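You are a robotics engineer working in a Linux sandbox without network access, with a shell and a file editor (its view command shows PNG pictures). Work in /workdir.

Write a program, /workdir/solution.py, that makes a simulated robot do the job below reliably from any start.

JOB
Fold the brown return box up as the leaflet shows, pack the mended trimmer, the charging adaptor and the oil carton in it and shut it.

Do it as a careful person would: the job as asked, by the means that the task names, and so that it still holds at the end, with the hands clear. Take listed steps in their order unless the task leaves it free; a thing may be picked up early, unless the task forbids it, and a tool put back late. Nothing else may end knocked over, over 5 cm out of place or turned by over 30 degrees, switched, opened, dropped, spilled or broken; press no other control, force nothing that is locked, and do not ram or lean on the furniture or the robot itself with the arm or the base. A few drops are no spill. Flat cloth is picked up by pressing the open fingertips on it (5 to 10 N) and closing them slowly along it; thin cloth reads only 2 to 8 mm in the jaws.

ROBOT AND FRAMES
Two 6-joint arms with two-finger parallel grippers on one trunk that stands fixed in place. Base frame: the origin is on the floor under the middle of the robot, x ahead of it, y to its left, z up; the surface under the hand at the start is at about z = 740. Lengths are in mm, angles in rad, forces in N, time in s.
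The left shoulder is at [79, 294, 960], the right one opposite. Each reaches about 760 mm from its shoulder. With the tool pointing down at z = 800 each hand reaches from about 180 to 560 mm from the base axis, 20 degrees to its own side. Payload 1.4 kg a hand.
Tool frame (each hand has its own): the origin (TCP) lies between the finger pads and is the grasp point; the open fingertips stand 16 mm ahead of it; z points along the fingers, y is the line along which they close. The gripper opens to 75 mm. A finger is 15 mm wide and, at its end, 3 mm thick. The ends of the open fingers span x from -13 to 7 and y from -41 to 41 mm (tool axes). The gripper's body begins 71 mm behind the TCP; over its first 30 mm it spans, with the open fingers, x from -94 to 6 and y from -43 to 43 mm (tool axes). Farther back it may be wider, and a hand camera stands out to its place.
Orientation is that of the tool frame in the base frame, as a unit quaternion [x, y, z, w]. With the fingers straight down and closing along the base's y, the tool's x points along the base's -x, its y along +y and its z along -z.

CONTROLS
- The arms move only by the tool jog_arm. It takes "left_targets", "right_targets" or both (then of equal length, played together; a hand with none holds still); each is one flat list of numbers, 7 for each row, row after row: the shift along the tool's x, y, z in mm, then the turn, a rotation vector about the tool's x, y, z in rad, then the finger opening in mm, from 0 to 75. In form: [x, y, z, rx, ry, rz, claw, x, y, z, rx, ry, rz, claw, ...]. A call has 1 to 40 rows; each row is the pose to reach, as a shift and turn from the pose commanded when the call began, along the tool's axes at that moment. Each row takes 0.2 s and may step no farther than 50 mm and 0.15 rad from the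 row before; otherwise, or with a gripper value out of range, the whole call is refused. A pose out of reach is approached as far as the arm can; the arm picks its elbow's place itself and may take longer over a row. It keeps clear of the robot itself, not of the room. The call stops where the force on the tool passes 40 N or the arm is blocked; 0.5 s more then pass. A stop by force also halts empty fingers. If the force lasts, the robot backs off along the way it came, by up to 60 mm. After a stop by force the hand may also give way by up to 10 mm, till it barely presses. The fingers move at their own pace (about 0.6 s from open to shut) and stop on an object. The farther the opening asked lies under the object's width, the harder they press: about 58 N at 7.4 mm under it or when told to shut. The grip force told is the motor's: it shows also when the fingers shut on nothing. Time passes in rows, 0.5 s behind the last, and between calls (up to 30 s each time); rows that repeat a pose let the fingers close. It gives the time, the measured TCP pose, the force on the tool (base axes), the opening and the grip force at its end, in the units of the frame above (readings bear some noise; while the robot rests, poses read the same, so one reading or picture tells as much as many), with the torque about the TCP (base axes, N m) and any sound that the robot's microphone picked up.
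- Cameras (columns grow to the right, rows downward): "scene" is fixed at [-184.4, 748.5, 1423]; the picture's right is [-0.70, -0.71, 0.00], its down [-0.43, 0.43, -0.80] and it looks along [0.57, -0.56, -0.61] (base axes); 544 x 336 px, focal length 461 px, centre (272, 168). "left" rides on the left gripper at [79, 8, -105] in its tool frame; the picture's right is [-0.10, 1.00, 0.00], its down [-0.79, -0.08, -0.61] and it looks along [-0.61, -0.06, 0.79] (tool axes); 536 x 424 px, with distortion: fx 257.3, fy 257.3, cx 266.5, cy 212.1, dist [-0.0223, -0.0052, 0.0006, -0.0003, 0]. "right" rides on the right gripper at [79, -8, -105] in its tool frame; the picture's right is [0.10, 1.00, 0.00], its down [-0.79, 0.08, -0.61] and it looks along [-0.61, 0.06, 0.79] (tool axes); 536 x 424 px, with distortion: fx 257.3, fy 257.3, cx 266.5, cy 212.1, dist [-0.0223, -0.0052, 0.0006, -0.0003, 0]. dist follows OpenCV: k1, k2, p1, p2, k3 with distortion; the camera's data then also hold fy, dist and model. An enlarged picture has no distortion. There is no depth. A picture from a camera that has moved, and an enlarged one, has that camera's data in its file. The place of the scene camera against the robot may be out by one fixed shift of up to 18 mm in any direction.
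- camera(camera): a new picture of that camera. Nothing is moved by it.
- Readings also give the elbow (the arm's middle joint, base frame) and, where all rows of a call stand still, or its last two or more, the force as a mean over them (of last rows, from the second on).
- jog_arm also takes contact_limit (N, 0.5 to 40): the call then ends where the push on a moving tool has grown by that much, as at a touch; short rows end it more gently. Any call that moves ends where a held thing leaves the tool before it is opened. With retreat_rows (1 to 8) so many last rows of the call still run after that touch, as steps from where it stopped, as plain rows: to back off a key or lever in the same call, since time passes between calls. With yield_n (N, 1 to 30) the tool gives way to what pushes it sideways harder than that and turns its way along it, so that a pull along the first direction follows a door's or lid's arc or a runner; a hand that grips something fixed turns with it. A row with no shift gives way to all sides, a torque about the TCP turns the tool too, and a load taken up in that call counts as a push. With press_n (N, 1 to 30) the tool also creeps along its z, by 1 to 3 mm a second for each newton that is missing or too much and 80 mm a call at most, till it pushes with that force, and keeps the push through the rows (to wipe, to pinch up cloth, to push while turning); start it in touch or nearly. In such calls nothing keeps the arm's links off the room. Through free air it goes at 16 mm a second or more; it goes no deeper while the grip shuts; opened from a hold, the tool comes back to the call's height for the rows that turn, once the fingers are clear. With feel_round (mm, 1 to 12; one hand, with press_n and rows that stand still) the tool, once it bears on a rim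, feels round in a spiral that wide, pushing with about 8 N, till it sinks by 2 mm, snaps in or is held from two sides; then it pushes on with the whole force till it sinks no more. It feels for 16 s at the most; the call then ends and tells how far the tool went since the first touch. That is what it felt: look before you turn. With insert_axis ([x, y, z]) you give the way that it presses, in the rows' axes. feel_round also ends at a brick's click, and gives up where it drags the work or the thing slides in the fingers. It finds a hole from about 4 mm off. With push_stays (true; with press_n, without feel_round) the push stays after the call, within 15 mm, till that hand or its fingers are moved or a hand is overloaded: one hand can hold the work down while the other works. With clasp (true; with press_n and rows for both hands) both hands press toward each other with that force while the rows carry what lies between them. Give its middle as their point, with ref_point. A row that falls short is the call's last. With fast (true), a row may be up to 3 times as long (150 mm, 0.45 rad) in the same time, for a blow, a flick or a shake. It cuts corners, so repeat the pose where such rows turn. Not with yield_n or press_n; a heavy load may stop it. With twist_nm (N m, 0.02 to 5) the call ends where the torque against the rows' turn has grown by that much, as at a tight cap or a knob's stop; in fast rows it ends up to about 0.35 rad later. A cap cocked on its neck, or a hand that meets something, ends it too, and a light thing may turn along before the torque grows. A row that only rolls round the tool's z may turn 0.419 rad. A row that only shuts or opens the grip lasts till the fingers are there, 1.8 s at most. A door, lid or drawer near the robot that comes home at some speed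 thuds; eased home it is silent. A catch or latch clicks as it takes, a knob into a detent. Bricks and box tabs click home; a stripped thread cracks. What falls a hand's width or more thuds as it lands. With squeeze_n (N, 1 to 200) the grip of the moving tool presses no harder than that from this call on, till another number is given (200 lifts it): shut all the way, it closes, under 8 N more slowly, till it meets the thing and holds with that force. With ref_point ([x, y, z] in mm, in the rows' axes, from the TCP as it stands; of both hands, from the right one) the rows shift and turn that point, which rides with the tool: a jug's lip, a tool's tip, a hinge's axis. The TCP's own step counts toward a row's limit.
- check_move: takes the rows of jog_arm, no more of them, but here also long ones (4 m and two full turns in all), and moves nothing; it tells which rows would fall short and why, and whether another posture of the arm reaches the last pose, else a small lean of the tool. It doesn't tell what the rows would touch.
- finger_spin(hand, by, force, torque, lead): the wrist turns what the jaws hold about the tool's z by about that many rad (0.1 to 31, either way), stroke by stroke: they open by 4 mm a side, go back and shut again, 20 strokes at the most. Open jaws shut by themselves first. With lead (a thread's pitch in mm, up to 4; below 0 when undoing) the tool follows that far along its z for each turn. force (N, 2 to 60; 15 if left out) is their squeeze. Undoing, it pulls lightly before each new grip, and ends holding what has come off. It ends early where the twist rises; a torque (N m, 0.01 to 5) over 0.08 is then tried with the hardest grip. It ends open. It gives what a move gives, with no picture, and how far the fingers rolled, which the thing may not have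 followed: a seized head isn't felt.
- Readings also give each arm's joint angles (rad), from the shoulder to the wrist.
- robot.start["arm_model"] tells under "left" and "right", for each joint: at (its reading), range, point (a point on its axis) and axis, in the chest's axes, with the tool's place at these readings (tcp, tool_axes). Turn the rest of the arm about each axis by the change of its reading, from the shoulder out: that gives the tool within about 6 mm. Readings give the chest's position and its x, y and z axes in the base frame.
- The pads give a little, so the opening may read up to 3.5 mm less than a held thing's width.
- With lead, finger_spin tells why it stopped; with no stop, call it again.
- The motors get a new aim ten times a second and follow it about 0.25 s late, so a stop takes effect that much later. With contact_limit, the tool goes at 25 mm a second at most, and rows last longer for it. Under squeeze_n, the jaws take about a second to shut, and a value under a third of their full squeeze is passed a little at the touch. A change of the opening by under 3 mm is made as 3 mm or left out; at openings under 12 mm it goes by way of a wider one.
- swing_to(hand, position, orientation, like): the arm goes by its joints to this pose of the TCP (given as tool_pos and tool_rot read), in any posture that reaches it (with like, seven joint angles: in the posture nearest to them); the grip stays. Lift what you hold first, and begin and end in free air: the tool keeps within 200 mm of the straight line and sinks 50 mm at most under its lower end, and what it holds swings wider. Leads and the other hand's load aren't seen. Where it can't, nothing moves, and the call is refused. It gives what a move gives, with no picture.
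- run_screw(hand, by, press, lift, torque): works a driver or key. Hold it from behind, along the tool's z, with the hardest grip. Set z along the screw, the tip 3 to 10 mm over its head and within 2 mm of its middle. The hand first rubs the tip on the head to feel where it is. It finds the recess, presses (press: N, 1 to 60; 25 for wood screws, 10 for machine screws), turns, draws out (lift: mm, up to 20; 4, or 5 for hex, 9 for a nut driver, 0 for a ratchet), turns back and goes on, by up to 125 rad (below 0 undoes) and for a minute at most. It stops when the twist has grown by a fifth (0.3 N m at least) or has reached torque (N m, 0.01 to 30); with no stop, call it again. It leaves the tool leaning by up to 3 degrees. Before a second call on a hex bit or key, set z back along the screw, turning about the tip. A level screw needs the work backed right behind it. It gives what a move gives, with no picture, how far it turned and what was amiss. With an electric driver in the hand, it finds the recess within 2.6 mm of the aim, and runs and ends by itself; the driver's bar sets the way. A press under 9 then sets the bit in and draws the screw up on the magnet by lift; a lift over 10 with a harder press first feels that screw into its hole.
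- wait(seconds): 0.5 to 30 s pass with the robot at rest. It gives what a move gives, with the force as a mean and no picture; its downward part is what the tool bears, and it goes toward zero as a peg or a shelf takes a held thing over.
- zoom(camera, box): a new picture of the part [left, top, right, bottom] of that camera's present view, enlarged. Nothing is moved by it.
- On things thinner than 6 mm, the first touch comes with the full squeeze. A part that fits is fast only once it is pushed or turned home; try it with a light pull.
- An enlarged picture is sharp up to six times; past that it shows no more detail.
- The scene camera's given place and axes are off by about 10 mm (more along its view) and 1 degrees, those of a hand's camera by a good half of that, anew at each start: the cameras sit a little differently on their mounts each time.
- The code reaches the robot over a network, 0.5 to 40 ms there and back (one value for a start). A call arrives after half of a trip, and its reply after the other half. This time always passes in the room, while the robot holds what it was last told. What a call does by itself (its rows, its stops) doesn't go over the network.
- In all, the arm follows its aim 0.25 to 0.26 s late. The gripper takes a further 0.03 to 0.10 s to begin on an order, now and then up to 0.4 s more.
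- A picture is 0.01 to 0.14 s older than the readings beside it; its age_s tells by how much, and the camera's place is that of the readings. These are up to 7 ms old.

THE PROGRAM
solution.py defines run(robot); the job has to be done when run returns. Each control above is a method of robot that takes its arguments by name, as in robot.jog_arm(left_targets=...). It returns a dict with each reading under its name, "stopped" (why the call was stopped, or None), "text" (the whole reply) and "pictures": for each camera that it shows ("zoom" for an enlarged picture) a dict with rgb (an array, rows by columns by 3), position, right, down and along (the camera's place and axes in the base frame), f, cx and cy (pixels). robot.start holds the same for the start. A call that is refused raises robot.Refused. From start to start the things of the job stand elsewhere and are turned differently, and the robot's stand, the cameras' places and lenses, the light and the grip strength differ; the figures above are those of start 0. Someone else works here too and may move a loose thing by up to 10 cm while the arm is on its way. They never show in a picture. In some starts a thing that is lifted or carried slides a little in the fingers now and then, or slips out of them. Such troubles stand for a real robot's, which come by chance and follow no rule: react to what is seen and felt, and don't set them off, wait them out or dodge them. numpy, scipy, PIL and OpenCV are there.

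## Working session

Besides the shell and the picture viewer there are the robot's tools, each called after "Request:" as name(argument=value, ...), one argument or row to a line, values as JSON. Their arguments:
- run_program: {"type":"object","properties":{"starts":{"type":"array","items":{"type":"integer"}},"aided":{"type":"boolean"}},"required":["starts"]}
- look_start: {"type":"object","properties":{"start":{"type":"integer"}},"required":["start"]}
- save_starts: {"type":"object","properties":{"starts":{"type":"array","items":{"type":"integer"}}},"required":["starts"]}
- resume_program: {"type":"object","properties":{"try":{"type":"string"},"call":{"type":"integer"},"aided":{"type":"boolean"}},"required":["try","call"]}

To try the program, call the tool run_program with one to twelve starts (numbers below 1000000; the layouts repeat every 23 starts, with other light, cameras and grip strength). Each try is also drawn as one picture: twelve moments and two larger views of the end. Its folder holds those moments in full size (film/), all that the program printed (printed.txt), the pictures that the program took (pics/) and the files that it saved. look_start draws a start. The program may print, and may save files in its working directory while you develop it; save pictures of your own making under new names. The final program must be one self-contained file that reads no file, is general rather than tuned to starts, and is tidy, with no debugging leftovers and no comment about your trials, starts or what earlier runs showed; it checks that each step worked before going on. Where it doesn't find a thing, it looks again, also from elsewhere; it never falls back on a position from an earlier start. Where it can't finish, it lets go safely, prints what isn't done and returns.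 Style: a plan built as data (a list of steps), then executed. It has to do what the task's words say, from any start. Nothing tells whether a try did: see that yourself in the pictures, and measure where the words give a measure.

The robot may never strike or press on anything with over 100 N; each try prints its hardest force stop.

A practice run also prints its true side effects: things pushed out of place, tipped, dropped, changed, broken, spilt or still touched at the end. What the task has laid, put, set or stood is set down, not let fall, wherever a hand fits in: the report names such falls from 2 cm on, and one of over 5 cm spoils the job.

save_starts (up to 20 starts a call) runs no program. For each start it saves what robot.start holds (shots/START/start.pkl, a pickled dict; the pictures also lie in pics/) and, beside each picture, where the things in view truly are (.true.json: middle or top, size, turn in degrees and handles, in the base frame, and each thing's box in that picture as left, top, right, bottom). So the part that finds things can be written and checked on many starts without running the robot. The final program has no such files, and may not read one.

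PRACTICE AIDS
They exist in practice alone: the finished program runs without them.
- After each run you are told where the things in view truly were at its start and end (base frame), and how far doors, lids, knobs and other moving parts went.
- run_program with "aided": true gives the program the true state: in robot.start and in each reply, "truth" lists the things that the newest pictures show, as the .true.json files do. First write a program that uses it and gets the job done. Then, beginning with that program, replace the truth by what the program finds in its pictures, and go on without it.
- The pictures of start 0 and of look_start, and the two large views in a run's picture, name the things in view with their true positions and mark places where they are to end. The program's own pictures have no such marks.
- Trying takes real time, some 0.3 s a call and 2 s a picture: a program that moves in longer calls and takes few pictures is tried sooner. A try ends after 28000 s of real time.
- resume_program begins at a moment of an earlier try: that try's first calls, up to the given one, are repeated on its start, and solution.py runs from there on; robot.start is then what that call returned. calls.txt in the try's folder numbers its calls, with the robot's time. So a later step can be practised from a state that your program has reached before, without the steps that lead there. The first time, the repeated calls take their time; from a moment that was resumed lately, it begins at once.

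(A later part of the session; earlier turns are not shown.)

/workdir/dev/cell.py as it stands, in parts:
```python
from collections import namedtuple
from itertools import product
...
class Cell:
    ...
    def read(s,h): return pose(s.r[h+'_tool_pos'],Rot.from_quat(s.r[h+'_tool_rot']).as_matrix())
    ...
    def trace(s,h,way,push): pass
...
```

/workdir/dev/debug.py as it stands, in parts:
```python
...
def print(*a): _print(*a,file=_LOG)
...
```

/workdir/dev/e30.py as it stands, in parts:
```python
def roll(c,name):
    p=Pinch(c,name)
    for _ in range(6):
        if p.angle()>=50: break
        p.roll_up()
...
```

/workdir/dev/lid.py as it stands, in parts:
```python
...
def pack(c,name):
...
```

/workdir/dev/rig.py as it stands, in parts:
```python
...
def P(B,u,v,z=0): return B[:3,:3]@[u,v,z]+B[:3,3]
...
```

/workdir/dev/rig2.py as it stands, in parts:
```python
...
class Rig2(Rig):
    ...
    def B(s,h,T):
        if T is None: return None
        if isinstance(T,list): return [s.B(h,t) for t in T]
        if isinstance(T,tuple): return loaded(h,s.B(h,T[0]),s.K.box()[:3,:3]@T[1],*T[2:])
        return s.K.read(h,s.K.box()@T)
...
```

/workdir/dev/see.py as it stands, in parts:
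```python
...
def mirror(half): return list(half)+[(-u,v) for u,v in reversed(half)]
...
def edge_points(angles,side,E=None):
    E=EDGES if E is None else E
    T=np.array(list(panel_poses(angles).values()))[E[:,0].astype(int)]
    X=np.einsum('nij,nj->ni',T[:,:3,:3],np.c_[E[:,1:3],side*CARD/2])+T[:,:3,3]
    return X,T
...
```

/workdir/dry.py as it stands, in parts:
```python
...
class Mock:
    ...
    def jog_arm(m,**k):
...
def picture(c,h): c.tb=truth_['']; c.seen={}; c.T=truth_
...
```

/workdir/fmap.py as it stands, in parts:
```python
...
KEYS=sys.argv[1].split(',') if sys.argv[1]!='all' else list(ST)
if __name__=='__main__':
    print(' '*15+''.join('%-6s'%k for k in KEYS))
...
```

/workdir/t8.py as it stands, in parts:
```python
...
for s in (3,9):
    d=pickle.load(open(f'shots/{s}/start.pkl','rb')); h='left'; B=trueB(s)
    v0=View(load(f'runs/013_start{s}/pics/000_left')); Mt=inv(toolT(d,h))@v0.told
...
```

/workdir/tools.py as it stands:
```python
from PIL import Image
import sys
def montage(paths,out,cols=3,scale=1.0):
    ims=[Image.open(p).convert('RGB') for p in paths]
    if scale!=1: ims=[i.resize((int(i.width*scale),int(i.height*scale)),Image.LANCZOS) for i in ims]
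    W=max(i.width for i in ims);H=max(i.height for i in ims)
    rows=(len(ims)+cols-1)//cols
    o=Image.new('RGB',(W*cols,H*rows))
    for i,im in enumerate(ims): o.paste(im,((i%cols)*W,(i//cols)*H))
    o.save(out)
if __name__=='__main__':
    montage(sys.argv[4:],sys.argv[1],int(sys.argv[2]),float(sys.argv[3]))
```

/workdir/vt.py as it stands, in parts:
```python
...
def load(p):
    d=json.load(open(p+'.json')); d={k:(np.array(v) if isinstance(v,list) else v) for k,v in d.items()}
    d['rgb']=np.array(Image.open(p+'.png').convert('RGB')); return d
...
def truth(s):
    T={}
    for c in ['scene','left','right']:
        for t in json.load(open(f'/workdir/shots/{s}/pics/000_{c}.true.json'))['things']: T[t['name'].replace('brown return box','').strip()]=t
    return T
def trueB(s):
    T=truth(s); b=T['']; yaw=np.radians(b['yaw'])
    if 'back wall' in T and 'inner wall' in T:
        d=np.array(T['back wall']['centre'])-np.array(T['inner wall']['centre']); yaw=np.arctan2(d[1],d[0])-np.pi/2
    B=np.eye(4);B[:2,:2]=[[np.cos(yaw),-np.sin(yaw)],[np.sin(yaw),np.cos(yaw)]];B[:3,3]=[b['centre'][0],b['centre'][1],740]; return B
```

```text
truly, at the start (base frame, mm): brown return box middle [392.0, 125.0, 741.0], turned 38.0 degrees; mended trimmer middle [301.0, -256.0, 752.0], turned 32.0 degrees; brown return box inside top [391.0, 126.0, 743.0], turned 38.0 degrees; charging adaptor middle [311.0, -131.0, 752.0], turned -148.0 degrees; oil carton middle [421.0, -176.0, 752.0], turned 94.0 degrees; brown return box left side middle [292.0, 47.0, 741.0], turned to 0.0 degrees (shut 90.0, open 0.0); brown return box left back ear middle [224.0, 136.0, 741.0], turned to 0.0 degrees (shut 90.0, open 0.0); brown return box left front ear middle [361.0, -42.0, 741.0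], turned to -0.0 degrees (shut 90.0, open 0.0); brown return box back wall middle [324.0, 214.0, 741.0], turned to -0.0 degrees (shut 90.0, open 0.0); brown return box front wall middle [461.0, 36.0, 741.0], turned to -0.0 degrees (shut 90.0, open 0.0); brown return box wall top middle [479.0, 14.0, 741.0], turned to -0.0 degrees (shut 90.0, open 0.0); brown return box inner wall middle [496.0, -9.0, 741.0], turned to -0.0 degrees (shut 90.0, open 0.0); brown return box right side middle [493.0, 203.0, 741.0], turned to 0.0 degrees (shut 90.0, open 0.0); brown return box left lid wing middle [164.0, 229.0, 741.0], turned to 0.0 degrees (shut 90.0, open 0.0); brown return box lid middle [258.0, 298.0, 741.0], turned to -0.0 degrees (shut 90.0, open 0.0); brown return box right back ear middle [424.0, 291.0, 741.0], turned to 0.0 degrees (shut 90.0, open 0.0)
truly, at the end (base frame, mm): brown return box middle [392.0, 125.0, 741.0], turned 38.0 degrees; mended trimmer middle [301.0, -256.0, 752.0], turned 32.0 degrees; brown return box inside top [391.0, 126.0, 743.0], turned 38.0 degrees; charging adaptor middle [311.0, -131.0, 752.0], turned -148.0 degrees; oil carton middle [421.0, -176.0, 752.0], turned 94.0 degrees; brown return box right side middle [493.0, 203.0, 741.0], turned to 0.0 degrees (shut 90.0, open 0.0); brown return box back wall middle [324.0, 214.0, 741.0], turned to -0.0 degrees (shut 90.0, open 0.0); brown return box right back ear middle [424.0, 291.0, 741.0], turned to 0.0 degrees (shut 90.0, open 0.0); brown return box left front ear middle [361.0, -42.0, 741.0], turned to -0.0 degrees (shut 90.0, open 0.0); brown return box front wall middle [461.0, 36.0, 741.0], turned to -0.0 degrees (shut 90.0, open 0.0); brown return box right front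 ear middle [562.0, 114.0, 741.0], turned to -0.0 degrees (shut 90.0, open 0.0); brown return box left side middle [292.0, 47.0, 741.0], turned to 0.0 degrees (shut 90.0, open 0.0); brown return box wall top middle [479.0, 14.0, 741.0], turned to -0.0 degrees (shut 90.0, open 0.0); brown return box inner wall middle [496.0, -9.0, 741.0], turned to -0.0 degrees (shut 90.0, open 0.0); brown return box left back ear middle [224.0, 136.0, 741.0], turned to 0.0 degrees (shut 90.0, open 0.0); brown return box lid middle [258.0, 298.0, 741.0], turned to -0.0 degrees (shut 90.0, open 0.0)
truly, parts that move: brown return box left side turns from 90 (shut) to 0 (open) degrees: 0 at the start, 0 to 0 on the way, 0 at the end; brown return box left back ear turns from 90 (shut) to 0 (open) degrees: 0 at the start, 0 to 0 on the way, 0 at the end; brown return box left front ear turns from 90 (shut) to 0 (open) degrees: -0 at the start, -0 to -0 on the way, -0 at the end; brown return box back wall turns from 90 (shut) to 0 (open) degrees: -0 at the start, -0 to -0 on the way, -0 at the end; brown return box front wall turns from 90 (shut) to 0 (open) degrees: -0 at the start, -0 to -0 on the way, -0 at the end; brown return box wall top turns from 90 (shut) to 0 (open) degrees: -0 at the start, -0 to -0 on the way, -0 at the end; brown return box inner wall turns from 90 (shut) to 0 (open) degrees: -0 at the start, -0 to -0 on the way, -0 at the end; brown return box right side turns from 90 (shut) to 0 (open) degrees: 0 at the start, 0 to 0 on the way, 0 at the end

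start 16: the program ran to its end; ended at 7 s after 8 calls; force stops 0; side effects: none; picture: runs/064_start16/film.png
truly, at the start (base frame, mm): brown return box middle [489.0, 90.0, 741.0], turned 7.0 degrees; mended trimmer middle [567.0, -153.0, 752.0], turned -156.0 degrees; brown return box inside top [489.0, 91.0, 743.0], turned 7.0 degrees; charging adaptor middle [694.0, -199.0, 752.0], turned 163.0 degrees; oil carton middle [436.0, -190.0, 752.0], turned -124.0 degrees; brown return box left side middle [363.0, 73.0, 741.0], turned to 0.0 degrees (shut 90.0, open 0.0); brown return box left back ear middle [349.0, 184.0, 741.0], turned to 0.0 degrees (shut 90.0, open 0.0); brown return box left front ear middle [378.0, -38.0, 741.0], turned to -0.0 degrees (shut 90.0, open 0.0); brown return box left lid wing middle [345.0, 295.0, 741.0], turned to 0.0 degrees (shut 90.0, open 0.0); brown return box back wall middle [475.0, 201.0, 741.0], turned to -0.0 degrees (shut 90.0, open 0.0); brown return box front wall middle [504.0, -22.0, 741.0], turned to -0.0 degrees (shut 90.0, open 0.0); brown return box wall top middle [507.0, -50.0, 741.0], turned to -0.0 degrees (shut 90.0, open 0.0); brown return box lid middle [461.0, 307.0, 741.0], turned to 0.0 degrees (shut 90.0, open 0.0); brown return box inner wall middle [511.0, -78.0, 741.0], turned to -0.0 degrees (shut 90.0, open 0.0); brown return box right side middle [615.0, 106.0, 741.0], turned to 0.0 degrees (shut 90.0, open 0.0); brown return box right back ear middle [601.0, 217.0, 741.0], turned to 0.0 degrees (shut 90.0, open 0.0)
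truly, at the end (base frame, mm): brown return box middle [489.0, 90.0, 741.0], turned 7.0 degrees; mended trimmer middle [567.0, -153.0, 752.0], turned -156.0 degrees; brown return box inside top [489.0, 91.0, 743.0], turned 7.0 degrees; charging adaptor middle [694.0, -199.0, 752.0], turned 163.0 degrees; oil carton middle [436.0, -190.0, 752.0], turned -124.0 degrees; brown return box left back ear middle [349.0, 184.0, 741.0], turned to 0.0 degrees (shut 90.0, open 0.0); brown return box back wall middle [475.0, 201.0, 741.0], turned to -0.0 degrees (shut 90.0, open 0.0); brown return box left side middle [363.0, 73.0, 741.0], turned to 0.0 degrees (shut 90.0, open 0.0); brown return box left lid wing middle [345.0, 295.0, 741.0], turned to 0.0 degrees (shut 90.0, open 0.0); brown return box lid middle [461.0, 307.0, 741.0], turned to 0.0 degrees (shut 90.0, open 0.0); brown return box inner wall middle [511.0, -78.0, 741.0], turned to -0.0 degrees (shut 90.0, open 0.0); brown return box left front ear middle [378.0, -38.0, 741.0], turned to -0.0 degrees (shut 90.0, open 0.0); brown return box wall top middle [507.0, -50.0, 741.0], turned to -0.0 degrees (shut 90.0, open 0.0); brown return box front wall middle [504.0, -22.0, 741.0], turned to -0.0 degrees (shut 90.0, open 0.0); brown return box right back ear middle [601.0, 217.0, 741.0], turned to 0.0 degrees (shut 90.0, open 0.0); brown return box right side middle [615.0, 106.0, 741.0], turned to 0.0 degrees (shut 90.0, open 0.0)
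truly, parts that move: brown return box left side turns from 90 (shut) to 0 (open) degrees: 0 at the start, 0 to 0 on the way, 0 at the end; brown return box left back ear turns from 90 (shut) to 0 (open) degrees: 0 at the start, 0 to 0 on the way, 0 at the end; brown return box left front ear turns from 90 (shut) to 0 (open) degrees: -0 at the start, -0 to -0 on the way, -0 at the end; brown return box left lid wing turns from 90 (shut) to 0 (open) degrees: 0 at the start, 0 to 0 on the way, 0 at the end; brown return box back wall turns from 90 (shut) to 0 (open) degrees: -0 at the start, -0 to -0 on the way, -0 at the end; brown return box front wall turns from 90 (shut) to 0 (open) degrees: -0 at the start, -0 to -0 on the way, -0 at the end; brown return box wall top turns from 90 (shut) to 0 (open) degrees: -0 at the start, -0 to -0 on the way, -0 at the end; brown return box lid turns from 90 (shut) to 0 (open) degrees: 0 at the start, 0 to 0 on the way, 0 at the end

start 19: the program ran to its end; ended at 6 s after 8 calls; force stops 0; side effects: none; picture: runs/064_start19/film.png
truly, at the start (base frame, mm): brown return box middle [337.0, 33.0, 741.0], turned 18.0 degrees; mended trimmer middle [551.0, -184.0, 752.0], turned -124.0 degrees; brown return box inside top [336.0, 34.0, 743.0], turned 18.0 degrees; charging adaptor middle [330.0, -272.0, 752.0], turned 63.0 degrees; oil carton middle [431.0, -226.0, 752.0], turned 139.0 degrees; brown return box left side middle [216.0, -8.0, 741.0], turned to 0.0 degrees (shut 90.0, open 0.0); brown return box back wall middle [301.0, 139.0, 741.0], turned to -0.0 degrees (shut 90.0, open 0.0); brown return box left back ear middle [181.0, 98.0, 741.0], turned to 0.0 degrees (shut 90.0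, open 0.0); brown return box left front ear middle [252.0, -114.0, 741.0], turned to -0.0 degrees (shut 90.0, open 0.0); brown return box front wall middle [372.0, -74.0, 741.0], turned to -0.0 degrees (shut 90.0, open 0.0); brown return box wall top middle [381.0, -101.0, 741.0], turned to -0.0 degrees (shut 90.0, open 0.0); brown return box inner wall middle [390.0, -128.0, 741.0], turned to -0.0 degrees (shut 90.0, open 0.0); brown return box right side middle [457.0, 73.0, 741.0], turned to 0.0 degrees (shut 90.0, open 0.0); brown return box lid middle [267.0, 241.0, 741.0], turned to -0.0 degrees (shut 90.0, open 0.0); brown return box left lid wing middle [155.0, 207.0, 741.0], turned to 0.0 degrees (shut 90.0, open 0.0); brown return box right back ear middle [422.0, 179.0, 741.0], turned to 0.0 degrees (shut 90.0, open 0.0)
truly, at the end (base frame, mm): brown return box middle [337.0, 33.0, 741.0], turned 18.0 degrees; mended trimmer middle [551.0, -184.0, 752.0], turned -124.0 degrees; brown return box inside top [336.0, 34.0, 743.0], turned 18.0 degrees; charging adaptor middle [330.0, -272.0, 752.0], turned 63.0 degrees; oil carton middle [431.0, -226.0, 752.0], turned 139.0 degrees; brown return box right back ear middle [422.0, 179.0, 741.0], turned to 0.0 degrees (shut 90.0, open 0.0); brown return box inner wall middle [390.0, -128.0, 741.0], turned to -0.0 degrees (shut 90.0, open 0.0); brown return box wall top middle [381.0, -101.0, 741.0], turned to -0.0 degrees (shut 90.0, open 0.0); brown return box front wall middle [372.0, -74.0, 741.0], turned to -0.0 degrees (shut 90.0, open 0.0); brown return box back wall middle [301.0, 139.0, 741.0], turned to -0.0 degrees (shut 90.0, open 0.0); brown return box right side middle [457.0, 73.0, 741.0], turned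 to 0.0 degrees (shut 90.0, open 0.0); brown return box right lid wing middle [377.0, 281.0, 741.0], turned to 0.0 degrees (shut 90.0, open 0.0); brown return box lid middle [267.0, 241.0, 741.0], turned to -0.0 degrees (shut 90.0, open 0.0); brown return box right front ear middle [493.0, -34.0, 741.0], turned to -0.0 degrees (shut 90.0, open 0.0); brown return box left front ear middle [252.0, -114.0, 741.0], turned to -0.0 degrees (shut 90.0, open 0.0); brown return box left back ear middle [181.0, 98.0, 741.0], turned to 0.0 degrees (shut 90.0, open 0.0)
truly, parts that move: brown return box left side turns from 90 (shut) to 0 (open) degrees: 0 at the start, 0 to 0 on the way, 0 at the end; brown return box back wall turns from 90 (shut) to 0 (open) degrees: -0 at the start, -0 to -0 on the way, -0 at the end; brown return box left back ear turns from 90 (shut) to 0 (open) degrees: 0 at the start, 0 to 0 on the way, 0 at the end; brown return box left front ear turns from 90 (shut) to 0 (open) degrees: -0 at the start, -0 to -0 on the way, -0 at the end; brown return box front wall turns from 90 (shut) to 0 (open) degrees: -0 at the start, -0 to -0 on the way, -0 at the end; brown return box wall top turns from 90 (shut) to 0 (open) degrees: -0 at the start, -0 to -0 on the way, -0 at the end; brown return box inner wall turns from 90 (shut) to 0 (open) degrees: -0 at the start, -0 to -0 on the way, -0 at the end; brown return box right side turns from 90 (shut) to 0 (open) degrees: 0 at the start, 0 to 0 on the way, 0 at the end

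start 20: the program ran to its end; ended at 6 s after 8 calls; force stops 0; side effects: none; picture: runs/064_start20/film.png
truly, at the start (base frame, mm): brown return box middle [440.0, 207.0, 741.0], turned -5.0 degrees; mended trimmer middle [462.0, -89.0, 752.0], turned -158.0 degrees; brown return box inside top [440.0, 209.0, 743.0], turned -5.0 degrees; charging adaptor middle [444.0, -212.0, 752.0], turned -57.0 degrees; oil carton middle [620.0, -35.0, 752.0], turned -164.0 degrees; brown return box left side middle [313.0, 217.0, 741.0], turned to 0.0 degrees (shut 90.0, open 0.0); brown return box left back ear middle [323.0, 329.0, 741.0], turned to 0.0 degrees (shut 90.0, open 0.0); brown return box back wall middle [449.0, 319.0, 741.0], turned to -0.0 degrees (shut 90.0, open 0.0); brown return box left front ear middle [305.0, 105.0, 741.0], turned to -0.0 degrees (shut 90.0, open 0.0); brown return box front wall middle [431.0, 95.0, 741.0], turned to -0.0 degrees (shut 90.0, open 0.0); brown return box left lid wing middle [341.0, 438.0, 741.0], turned to 0.0 degrees (shut 90.0, open 0.0); brown return box lid middle [458.0, 426.0, 741.0], turned to 0.0 degrees (shut 90.0, open 0.0); brown return box wall top middle [429.0, 66.0, 741.0], turned to -0.0 degrees (shut 90.0, open 0.0); brown return box right side middle [567.0, 197.0, 741.0], turned to 0.0 degrees (shut 90.0, open 0.0); brown return box right back ear middle [576.0, 308.0, 741.0], turned to 0.0 degrees (shut 90.0, open 0.0); brown return box inner wall middle [427.0, 38.0, 741.0], turned to -0.0 degrees (shut 90.0, open 0.0)
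truly, at the end (base frame, mm): brown return box middle [440.0, 207.0, 741.0], turned -5.0 degrees; mended trimmer middle [462.0, -89.0, 752.0], turned -158.0 degrees; brown return box inside top [440.0, 209.0, 743.0], turned -5.0 degrees; charging adaptor middle [444.0, -212.0, 752.0], turned -57.0 degrees; oil carton middle [620.0, -35.0, 752.0], turned -164.0 degrees; brown return box front wall middle [431.0, 95.0, 741.0], turned to -0.0 degrees (shut 90.0, open 0.0); brown return box wall top middle [429.0, 66.0, 741.0], turned to -0.0 degrees (shut 90.0, open 0.0); brown return box left side middle [313.0, 217.0, 741.0], turned to 0.0 degrees (shut 90.0, open 0.0); brown return box left front ear middle [305.0, 105.0, 741.0], turned to -0.0 degrees (shut 90.0, open 0.0); brown return box inner wall middle [427.0, 38.0, 741.0], turned to -0.0 degrees (shut 90.0, open 0.0); brown return box back wall middle [449.0, 319.0, 741.0], turned to -0.0 degrees (shut 90.0, open 0.0); brown return box right side middle [567.0, 197.0, 741.0], turned to 0.0 degrees (shut 90.0, open 0.0); brown return box right front ear middle [558.0, 85.0, 741.0], turned to -0.0 degrees (shut 90.0, open 0.0); brown return box left back ear middle [323.0, 329.0, 741.0], turned to 0.0 degrees (shut 90.0, open 0.0); brown return box right back ear middle [576.0, 308.0, 741.0], turned to 0.0 degrees (shut 90.0, open 0.0); brown return box lid middle [458.0, 426.0, 741.0], turned to 0.0 degrees (shut 90.0, open 0.0)
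truly, parts that move: brown return box left side turns from 90 (shut) to 0 (open) degrees: 0 at the start, 0 to 0 on the way, 0 at the end; brown return box left back ear turns from 90 (shut) to 0 (open) degrees: 0 at the start, 0 to 0 on the way, 0 at the end; brown return box back wall turns from 90 (shut) to 0 (open) degrees: -0 at the start, -0 to -0 on the way, -0 at the end; brown return box left front ear turns from 90 (shut) to 0 (open) degrees: -0 at the start, -0 to -0 on the way, -0 at the end; brown return box front wall turns from 90 (shut) to 0 (open) degrees: -0 at the start, -0 to -0 on the way, -0 at the end; brown return box left lid wing turns from 90 (shut) to 0 (open) degrees: 0 at the start, 0 to 0 on the way, 0 at the end; brown return box lid turns from 90 (shut) to 0 (open) degrees: 0 at the start, 0 to 0 on the way, 0 at the end; brown return box wall top turns from 90 (shut) to 0 (open) degrees: -0 at the start, -0 to -0 on the way, -0 at the end
```

```bash
cd /workdir; for d in runs/064*; do echo $d $(cat $d/log.txt | cut -c1-16 | sed 's/17982//'); done; python3 tools.py tmp/a.png 4 .72 $(for s in 0 10 12 16; do ls runs/064_start$s/pics/*_{left,right}.png | grep -v /000; done)
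```

```text
runs/064_start0 start 22049 end 22055.7
runs/064_start10 start 22048 end 22056.3
runs/064_start11 start 22068 end 22076.2
runs/064_start12 start 22084 end 22092.0
runs/064_start14 start 22086 end 22093.9
runs/064_start15 start 22048 end 22056.3
runs/064_start16 start 22068 end 22075.8
runs/064_start19 start 22049 end 22057.2
runs/064_start2 start 22084 end 22091.1
runs/064_start20 start 22066 end 22074.8
runs/064_start7 start 22082 end 22090.2
runs/064_start8 start 22065 end 22072.4
```

View /workdir/tmp/a.png

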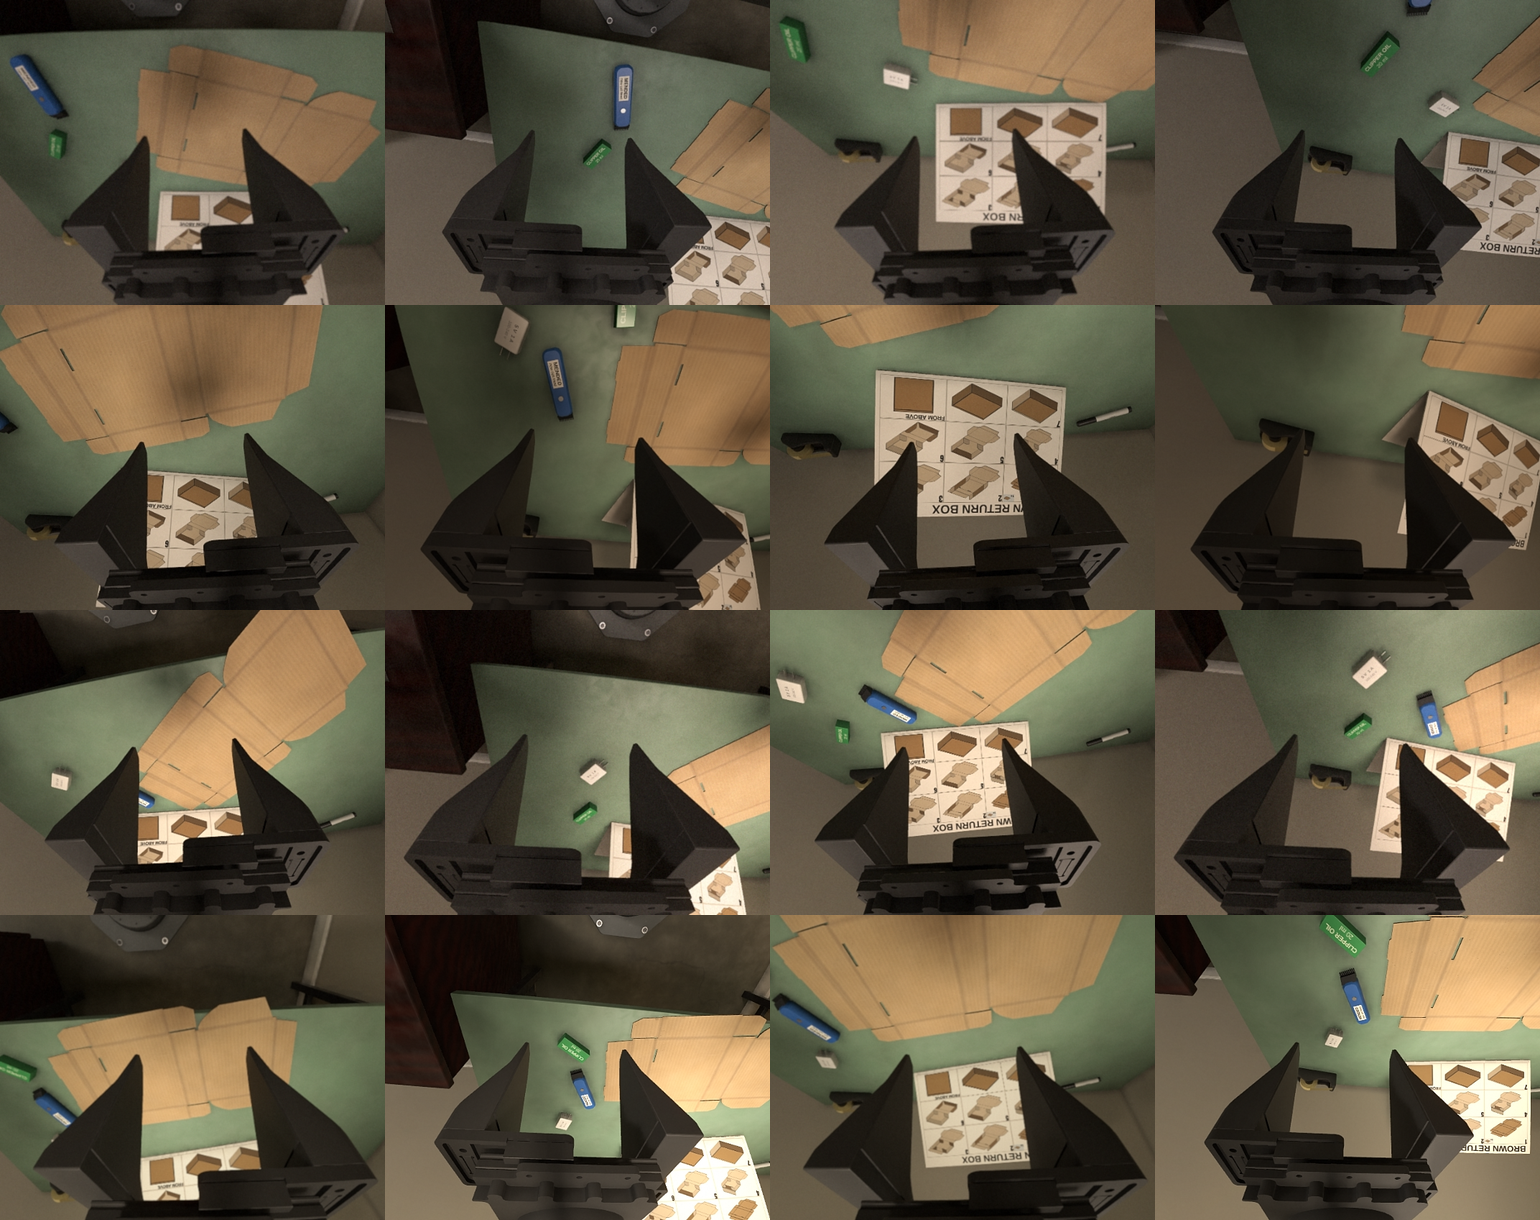

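```bash
cd /workdir; tail -n 20 dev/e22.py dev/e23.py dev/e24.py dev/e25.py | cut -c1-200; for r in 046 047; do D=$(ls -d runs/$r*); cut -c1-130 $D/log.txt | grep -v '^\[' | grep -v BAD | grep -v 'PEEK  t[0-9]* $' | tail -42; echo; done
```

```text
==> dev/e22.py <==
def run(robot):
    c=begin(robot)
    sweep(c,'far',[38,165],[(u,v) for u in (-50,-75,-25) for v in (0,35,-35)]); c.mark('far')
    sweep(c,'near',[38,165],[(u,v) for u in (30,0,50) for v in (0,35,-35,60,-60)]); c.mark('sides')

==> dev/e23.py <==
def run(robot):
    c=begin(robot)
    fold_up(c,'far',93); c.mark('far')
    slide(c,425,110,3); c.mark('slid')
    fold_up(c,'near',93); c.mark('sides')

==> dev/e24.py <==
def run(robot):
    c=begin(robot)
    raise_wall(c); press_rim(c); c.mark('wall')

==> dev/e25.py <==
def run(robot):
    c=begin(robot)
    fold_up(c,'near wing',95); c.mark('nearwing')
    fold_up(c,'far wing',95); c.mark('wings')
    fold_up(c,'flap',97); c.mark('flap')
  plan right [-55, 1, 34] | (80, 60, 0) spare 8 0.3s
  plan right [-55, 1, 34] | ((0, 60), 0, 0) spare 9 0.8s
   > [ -55. -122.   31.] lag [1. 3. 0.] push [ 1.  1. -1.] w 75 ffe=86
   > [ -55. -116.   36.] lag [1. 1. 3.] push [ 0.  1. -0.] w 75 
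   > [ -55. -108.   42.] lag [0. 1. 2.] push [0. 1. 0.] w 75 front=58
   > [-55. -99.  45.] lag [0. 1. 1.] push [0. 1. 0.] w 60 front=71
   > [-55. -90.  47.] lag [ 1.  3. -0.] push [ 1.  2. -1.] w 46 nfe=88 front=82 ffe=88
   > [-55. -53.  60.] lag [-1.  2. -2.] push [ 1.  3. -2.] w 39 front=84
   > [-55. -53.  52.] lag [-2. -2. -3.] push [ 1.  4. -4.] w 36 nfe=90 inner=99 front=90 ffe=90
   > [-55. -56.  43.] lag [-2. -3. -5.] push [ 3.  6. -9.] w 34 top=4 inner=105
   > [-55. -60.  36.] lag [-3. -3. -8.] push [  3.   5. -10.] w 29 box 401,128,1 y-2 t0 top=6 inner=111 near=82 far=82
   > [-55. -66.  30.] lag [ -3.  -3. -11.] push [  3.   4. -10.] w 24 top=10 inner=119 near=84 far=84
   > [-55. -74.  27.] lag [ -4.  -3. -13.] push [  3.   3. -10.] w 17 top=16 inner=127 near=86 far=86
   > [-55. -78.  22.] lag [ -5.  -5. -17.] push [  3.   3. -10.] w 17 box 402,128,1 y-2 t0 
   > [-55. -78.  22.] lag [ -5.  -4. -17.] push [  3.   3. -10.] w 14 top=24
    pinch r tip [-50. -75.  39.] F [-6. -4. 17.] w 13.7 g 27

  plan right [-55, 1, 24] | (80, 60, 0) spare 8 0.2s
  plan right [-55, 1, 24] | ((0, 60), 30, 0) spare 7 0.8s
   > [ -55. -122.   31.] lag [ 1.  3. -0.] push [ 0.  1. -1.] w 75 ffe=86
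   > [ -55. -116.   36.] lag [-1.  0.  0.] push [ 0.  1. -1.] w 75 
   > [ -55. -108.   42.] lag [0. 1. 2.] push [ 0.  2. -0.] w 75 front=57
   > [-55. -99.  45.] lag [ 0. -0. -0.] push [ 0.  2. -0.] w 60 front=72
   > [-55. -90.  47.] lag [ 1.  2. -1.] push [ 1.  3. -1.] w 46 nfe=88 front=82 ffe=88
   > [-55. -45.  60.] lag [-1.  2. -2.] push [ 1.  4. -2.] w 46 front=85
   > [-55. -45.  49.] lag [-2. -3. -2.] push [ 1.  4. -4.] w 46 nfe=90 inner=100 front=90 ffe=90
   > [-55. -49.  39.] lag [-2. -3. -5.] push [ 2.  5. -9.] w 42 inner=107 top=4
   > [-55. -54.  30.] lag [-2. -3. -7.] push [  3.   6. -13.] w 35 inner=115 top=8 near=83 far=83
   > [-55. -62.  23.] lag [ -2.  -3. -10.] push [  3.   5. -14.] w 27 top=15 inner=121 near=85 far=85
   > [-55. -71.  19.] lag [ -3.  -3. -11.] push [  3.   4. -14.] w 18 box 402,128,1 y-2 t0 top=30 inner=125 near=87 far=87
    pinch r tip [-52. -77.  29.] F [-4. -6.  9.] w 8.6 g 33
  PEEK  t724 top=53
   > [-55. -78.  20.] lag [-3. -3. -8.] push [  2.   3. -11.] w 11 top=50 inner=122
    loose r tip [-52. -76.  28.] F [-3. -4. 12.] w 11.0 g 8
MARK pinched 737.9
   > [ 80. -80.  66.] lag [1. 0. 0.] push [ 1. -0. -2.] w 0 top=52
    down 6 l tip [ 78. -77.  56.] F [-1.  0.  5.] w 0.0 g 42
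     r tip [-52. -75.  24.] F [-1. -1.  8.] w 10.6 g 5
    down 12 l tip [ 78. -77.  54.] F [-2.  1. 11.] w 0.0 g 41
  PEEK  t748 inner=120 top=56
     r tip [-52. -75.  21.] F [-0. -1.  7.] w 10.3 g 5
  STOP t751 stopped in row 11 (right hand): the held thing left the tool; the commanded pose is now the measured one []
    down 17 l tip [ 79. -80.  58.] F [0. 1. 1.] w 0.0 g 42
  PEEK  t751 box 402,127,2 y-2 t0 top=58
     r tip [-50. -76.  19.] F [-0.  1.  0.] w 10.1 g 3
    down 22 l tip [ 77. -77.  50.] F [-1. -1. 21.] w 0.0 g 42
  PEEK  t757 box 402,127,1 y-2 t0 inner=119
     r tip [-51. -76.  19.] F [0. 0. 1.] w 9.8 g 1
    down 26 l tip [ 75. -76.  47.] F [-0. -1. 24.] w 0.0 g 41
  PEEK  t759 inner=114 top=65
     r tip [-51. -76.  19.] F [0. 0. 0.] w 9.8 g 1
  NOTE t762 None ['heard: click, click']
    down 30 l tip [ 75. -75.  42.] F [ 1. -2. 28.] w 0.0 g 42
  PEEK  t762 inner=100 top=80 far=89 near=89
     r tip [-51. -76.  19.] F [1. 0. 1.] w 9.8 g 1
  PEEK  t767 box 402,128,1 y-2 t0 
  PEEK  t769 top=78
MARK wall 770.3
```

```bash
mkdir -p /workdir/src; cd /workdir/src; cat > a_geo.py <<'E'
"""Folds the return box up, packs the three things in it and shuts it.

Lengths are in mm, forces in N and angles in degrees unless a name says otherwise. The box frame has its origin on the
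table under the middle of the base panel, u (x) towards the far side wall and v (y) towards the lid. A fold angle is 0
when the panel lies flat and 90 when it stands square.
"""
from collections import namedtuple
from itertools import product
import cv2
import numpy as np
from scipy.spatial.transform import Rotation
SECTION('Geometry')
EU,EV,UP=np.eye(3)
DOWN=np.diag([-1.,1,-1])
TABLE=740.
CARD=2.6
def sin(degrees): return np.sin(np.radians(degrees))
def cos(degrees): return np.cos(np.radians(degrees))
def unit(v):
    v=np.asarray(v,float); return v/np.linalg.norm(v,axis=-1,keepdims=True)
def turn(vector):
    """The rotation matrix of a rotation vector in degrees."""
    return cv2.Rodrigues(np.radians(np.asarray(vector,float)))[0]
def rx(degrees): return turn(EU*degrees)
def ry(degrees): return turn(EV*degrees)
def rz(degrees): return turn(UP*degrees)
def pose(position,R=np.eye(3)):
    T=np.eye(4); T[:3,:3]=R; T[:3,3]=position; return T
def inv(T): return pose(-T[:3,:3].T@T[:3,3],T[:3,:3].T)
def xf(T,points): return np.asarray(points,float)@T[:3,:3].T+T[:3,3]
def twist(T):
    """A pose as a shift and a rotation vector."""
    return np.r_[T[:3,3],Rotation.from_matrix(T[:3,:3]).as_rotvec(degrees=True)]
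def untwist(x): return pose(x[:3],turn(x[3:6]))
def shifted(T,d): return pose(T[:3,3]+d,T[:3,:3])
def between(A,B,t): return A@untwist(twist(inv(A)@B)*t)
def about(point,R): return pose(point-R@point,R)
def on_table(x,y,yaw): return pose([x,y,TABLE],rz(yaw))
def place_of(T):
    """The x, y and yaw of a pose."""
    return np.array([T[0,3],T[1,3],np.degrees(np.arctan2(T[1,0]-T[0,1],T[0,0]+T[1,1]))])
def frame(z,y):
    z=unit(z); y=unit(y-z*(z@y)); return np.c_[np.cross(y,z),y,z]
def lattice(*axes): return np.array(list(product(*axes)),float)
def inside(polygon,points):
    a,b,q=polygon[None],np.roll(polygon,-1,0)[None],points[:,None]; crosses=(a[...,1]>q[...,1])!=(b[...,1]>q[...,1])
    x=a[...,0]+(q[...,1]-a[...,1])*(b[...,0]-a[...,0])/np.where(crosses,b[...,1]-a[...,1],1)
    return (crosses&(q[...,0]<x)).sum(1)%2==1
class Trouble(Exception):
    """A step did not go as it should."""
SECTION('The blank and the things to pack')
Panel=namedtuple('Panel','parent pivot axis outline')
def make_panels():
    def mirrored(*half): return np.array([*half,*[(-u,v) for u,v in half[::-1]]],float)
    panels={'base':Panel(None,None,None,mirrored((101.5,-86.7),(101.5,86.7))),
        'front':Panel('base',-86.7*EV,-EU,mirrored((102.1,-137.7),(102.1,-86.7))),
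        'top':Panel('front',-137.7*EV,-EU,mirrored((99.1,-144.4),(99.1,-137.7))),
        'inner':Panel('top',-144.4*EV,-EU,mirrored((39.8,-193.2),(40.8,-196.1),(70.7,-196.1),(71.7,-193.2),(96.4,-193.2),(99.1,-144.4))),
        'back':Panel('base',86.7*EV,EU,mirrored((101.5,86.7),(101.5,137.6))),
        'lid':Panel('back',137.6*EV,EU,mirrored((98.2,137.6),(98.2,301))),
        'flap':Panel('lid',301*EV,EU,mirrored((92.2,301),(80.4,343.3)))}
    wall=[(101.5,-83.2),(153,-83.2),(153,83.2),(101.5,83.2)]
    front_ear=[(105.6,-142.9),(141.2,-142.9),(151.1,-122.7),(151.1,-83.2),(105.6,-83.2)]
    back_ear=[(105.6,83.2),(151.1,83.2),(151.1,121.4),(141.2,141.6),(105.6,141.6)]
    wing=[(98.2,144),(110.6,149.1),(121,159),(131.3,174.5),(140,191.8),(140,277.5),(98.2,294.2)]
    for side,sign in (('near',-1),('far',1)):
        for name,parent,pivot,axis,outline in ((side,'base',sign*101.5*EU,-sign*EV,wall),(side+' front ear',side,-83.2*EV,-EU,front_ear),(side+' back ear',side,83.2*EV,EU,back_ear),(side+' wing','lid',sign*97.5*EU,-sign*EV,wing)):
            panels[name]=Panel(parent,pivot,axis,(np.array(outline)*[sign,1])[::sign])
    return panels
PANELS=make_panels()
NAMES=list(PANELS)
SLOTS=[np.array([(a,-82.5),(a,-77),(b,-77),(b,-82.5)]) for a,b in ((38,74.1),(-74.1,-38))]
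def family(name):
    """A panel and all that hang on it."""
    return [name]+[n for child,panel in PANELS.items() if panel.parent==name for n in family(child)]
def panel_poses(angles):
    poses={'base':pose(UP*CARD/2)}
    for name in NAMES[1:]:
        panel=PANELS[name]; poses[name]=poses[panel.parent]@about(panel.pivot,turn(panel.axis*angles.get(name,0.)))
    return poses
def panel_grid(outline,pitch=11.):
    points=lattice(*[np.linspace(a,b,int((b-a)/pitch)+2) for a,b in zip(outline.min(0)+.5,outline.max(0)-.5)],[0])
    return points[inside(outline,points[:,:2])]
GRID={name:panel_grid(panel.outline) for name,panel in PANELS.items()}
def card_points(angles,skip=(),above=8.):
    points=np.concatenate([xf(T,GRID[name]) for name,T in panel_poses(angles).items() if name not in skip]); return points[points[:,2]>above]
Item=namedtuple('Item','size slot')
ITEMS={'trimmer':Item((127,33,24),-2),'adaptor':Item((50,38,25),-60),'oil carton':Item((72,28,24),54)}
def item_points(name,T,pitch=200.):
    length,width,height=ITEMS[name].size
    return xf(T,lattice(*[np.linspace(-d/2,d/2,int(d/pitch)+2) for d in (length,width)],(0,height)))
SECTION('The arms')
HANDS=('left','right')
OTHER={'left':'right','right':'left'}
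SHOULDER={'left':np.array([60.,300,960]),'right':np.array([60.,-300,960])}
JOINT_MIN=np.array([-147.8,-88,2,-88,2,-118])
JOINT_MAX=np.array([147.8,118,175,88,178,118])
JOINT_SIGN=np.array([1,1,1,1,-1,1])
STIFFNESS=np.array([80.,80,80,10,10,10])
UPPER_ARM,FOREARM=264.,252.3
Posture=namedtuple('Posture','joints reach points axes')
def cross(a,b): return np.array([a[1]*b[2]-a[2]*b[1],a[2]*b[0]-a[0]*b[2],a[0]*b[1]-a[1]*b[0]])
def posture(hand,T):
    """The joint angles for the tool at T, the reach to spare, and a point on and the direction of each joint's axis."""
    R=T[:3,:3]; z=R[:,2]; base=SHOULDER[hand]; wrist=T[:3,3]+R@[-44,0,-166.3]-base
    yaw=np.arctan2(wrist[1],wrist[0]); out=np.array([np.cos(yaw),np.sin(yaw),0]); across=np.array([-out[1],out[0],0])
    link=unit(z-across*(z@across)); knuckle=wrist-74*link; r,height=knuckle@out-20,knuckle[2]; span=np.hypot(r,height)
    upper=np.arctan2(height,r)+np.arccos(np.clip((UPPER_ARM**2+span**2-FOREARM**2)/(2*UPPER_ARM*span),-1,1))
    elbow=UPPER_ARM*np.array([np.cos(upper),np.sin(upper)]); fore=np.arctan2(height-elbow[1],r-elbow[0])-.2402
    pitch=(np.arctan2(link[2],link@out)+1.5*np.pi)%(2*np.pi)-1.5*np.pi; fifth=cross(across,link)
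    joints=[yaw,np.pi/2-upper,upper-fore,fore-pitch,np.pi/2+np.arcsin(np.clip(z@across,-1,1)),np.arctan2(cross(fifth,R[:,0])@z,fifth@R[:,0])]
    points=base+np.array([0*UP,20*out,out*(20+elbow[0])+UP*elbow[1],knuckle,wrist,wrist])
    return Posture(np.degrees(joints),UPPER_ARM+FOREARM-span,points,np.array([UP,across,across,across,fifth,z]))
def joint_room(arm): return np.minimum(arm.joints-JOINT_MIN,JOINT_MAX-arm.joints)[[0,1,3,4,5]].min()
def bend(hand,T,by):
    """The tool's pose when the joints are turned by these angles."""
    arm=posture(hand,T)
    for point,axis,angle in list(zip(arm.points,arm.axes,by))[::-1]: T=about(point,turn(axis*angle))@T
    return T
def lever(hand,T,at):
    arm=posture(hand,T); return np.cross(arm.axes,xf(T,at)-arm.points)
def loaded(hand,T,force,at):
    """The command under which the soft arm stands at T and pushes with this force at a point of the tool."""
    return bend(hand,T,np.degrees(lever(hand,T,at)@force/1000/STIFFNESS))
def compliance(hand,T,at):
    """How far a point of the tool gives, in mm for each N."""
    J=lever(hand,T,at); return (J.T/STIFFNESS)@J/1000
LINKS=[('finger a',(0,2,12),(-8,10,-50),3),('finger b',(0,2,12),(-8,10,-50),3),('finger a',(-2,28,-55),(-99,19,-52),3),('finger b',(-2,28,-55),(-99,19,-52),3),
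    ('tool',(-98,59,-74),(5,62,-74),3),('tool',(-98,-59,-74),(5,-62,-74),3),('tool',(-46,0,-100),(-43,0,-186),30),('tool',(99,0,-129),(-20,0,-118),4),
    ('wrist',(-4,0,-14),(74,0,4),30),('wrist',(-18,-7,-39),(70,0,-25),31),('forearm',(-4,-4,9),(-2,6,10),44),('forearm',(-25,0,0),(-35,7,-240),31),('upper arm',(5,0,0),(0,0,-264),47)]
def capsules(arm,T,width):
    """The arm as capsules: rows of start, end and radius."""
    _,shoulder,elbow,knuckle,wrist,_=arm.points; across=arm.axes[1]; mirror=T*[1,-1,1,1]
    frames={'tool':T,'finger a':shifted(T,T[:3,1]*width/2),'finger b':shifted(mirror,mirror[:3,1]*width/2),'wrist':pose(wrist,np.c_[-arm.axes[4],across,unit(wrist-knuckle)])}
    for name,start,end in (('forearm',elbow,knuckle),('upper arm',shoulder,elbow)):
        along=unit(end-start); frames[name]=pose(end,np.array([cross(across,along),across,along]).T)
    return np.array([(*xf(frames[name],(a,b)).ravel(),radius) for name,a,b,radius in LINKS])
def hand_bulk(T,width):
    """Capsules that fill out the gripper's body, its camera and the backs of its fingers."""
    rows=np.array([(-80,y,-86,-8,y,-86,15) for y in (36,-36,0)]+[(82,-10,-118,82,10,-118,22)]+[(-4,k*(width/2+2),12,-55,k*(width/2+8),-46,3) for k in (1,-1)])
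    return np.c_[xf(T,rows[:,:3]),xf(T,rows[:,3:6]),rows[:,6]]
def arm_gap(a,b):
    """The least distance between two sets of capsules."""
    a,b=a[...,:,None,:],b[...,None,:,:]; d,e,r=a[...,3:6]-a[...,:3],b[...,3:6]-b[...,:3],a[...,:3]-b[...,:3]
    dd,ee,de,dr,er=[(p*q).sum(-1) for p,q in ((d,d),(e,e),(d,e),(d,r),(e,r))]
    s=np.clip((de*er-dr*ee)/(dd*ee-de*de+1e-6),0,1); t=np.clip((de*s+er)/ee,0,1); s=np.clip((de*t-dr)/dd,0,1)
    return (np.linalg.norm(r+d*s[...,None]-e*t[...,None],axis=-1)-a[...,6]-b[...,6]).min()
def point_gap(caps,points):
    if not len(points): return 99.
    start,d=caps[:,:3],caps[:,3:6]-caps[:,:3]; dd=(d*d).sum(1); along=points@d.T-(start*d).sum(1); t=np.clip(along/dd,0,1)
    square=(points*points).sum(1)[:,None]-2*points@start.T+(start*start).sum(1)-2*t*along+t*t*dd
    return (np.sqrt(np.maximum(square.min(0),0))-caps[:,6]).min()
def trunk_gap(caps):
    """The least distance of the hand and wrist from the robot's deck and shoulders."""
    caps=caps[:-2]; t=np.linspace(0,1,6)[:,None,None]; x,y,z=np.moveaxis(caps[:,:3]*(1-t)+caps[:,3:6]*t,-1,0)
    d=np.stack([x-163,np.maximum(z-888,780-z),np.abs(y)-434]); deck=np.linalg.norm(np.maximum(d,0),axis=0)+np.minimum(d.max(0),0)
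    shoulder=np.sqrt((x-60)**2+(np.abs(y)-300)**2+np.maximum(z-980,0)**2)-61
    return (np.minimum(deck,shoulder)-caps[:,6]).min()
E
cat > b_see.py <<'E'
SECTION('Seeing')
def camera_axes(right,down,along):
    u,_,v=np.linalg.svd(np.c_[right,down,along]); return u@v
MOUNT={hand:pose([79,8*s,-105],camera_axes((-.097*s,.9953,0),(-.787,-.0767*s,-.6121),(-.6093,-.0594*s,.7908))) for hand,s in zip(HANDS,(1,-1))}
class View:
    """A hand camera's picture, its colours balanced on the table top. The mask marks what the robot hides."""
    def __init__(self,picture,cast=None):
        rgb=np.asarray(picture['rgb'],np.float32); self.size=np.array(rgb.shape[1::-1]); self.mask=np.zeros(rgb.shape[:2],np.uint8)
        self.focal=np.array([picture['f'],picture.get('fy',picture['f'])]); self.centre=np.array([picture['cx'],picture['cy']])-.5; self.dist=picture.get('dist',np.zeros(5))
        self.cast=self.find_cast(rgb,cast); balanced=rgb/np.exp(np.float32([self.cast[0],0,self.cast[1]]))
        self.light=rgb.mean(-1); self.brown=balanced@np.float32([1,-.3,-.7]); soft=cv2.GaussianBlur(balanced,(0,0),1.)+3
        self.red,self.blue=np.log(soft[...,0]/soft[...,1]),np.log(soft[...,2]/soft[...,1]); self.lit=np.clip((soft[...,1]-14)/22,0,1)
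        self.card=np.clip((soft@np.float32([1,-.3,-.7])/soft[...,1]-.22)/.12,-1,1)*self.lit; self.table=(np.hypot(self.red,self.blue)<.11)&(self.lit>.5)
    @staticmethod
    def find_cast(rgb,known):
        """The table's colour: the peak of the chroma histogram that has the card's peak beside it."""
        pixels=cv2.GaussianBlur(rgb,(0,0),1.5)[::2,::2]; pixels=pixels[(pixels.mean(-1)>35)&(pixels.max(-1)<250)]+1
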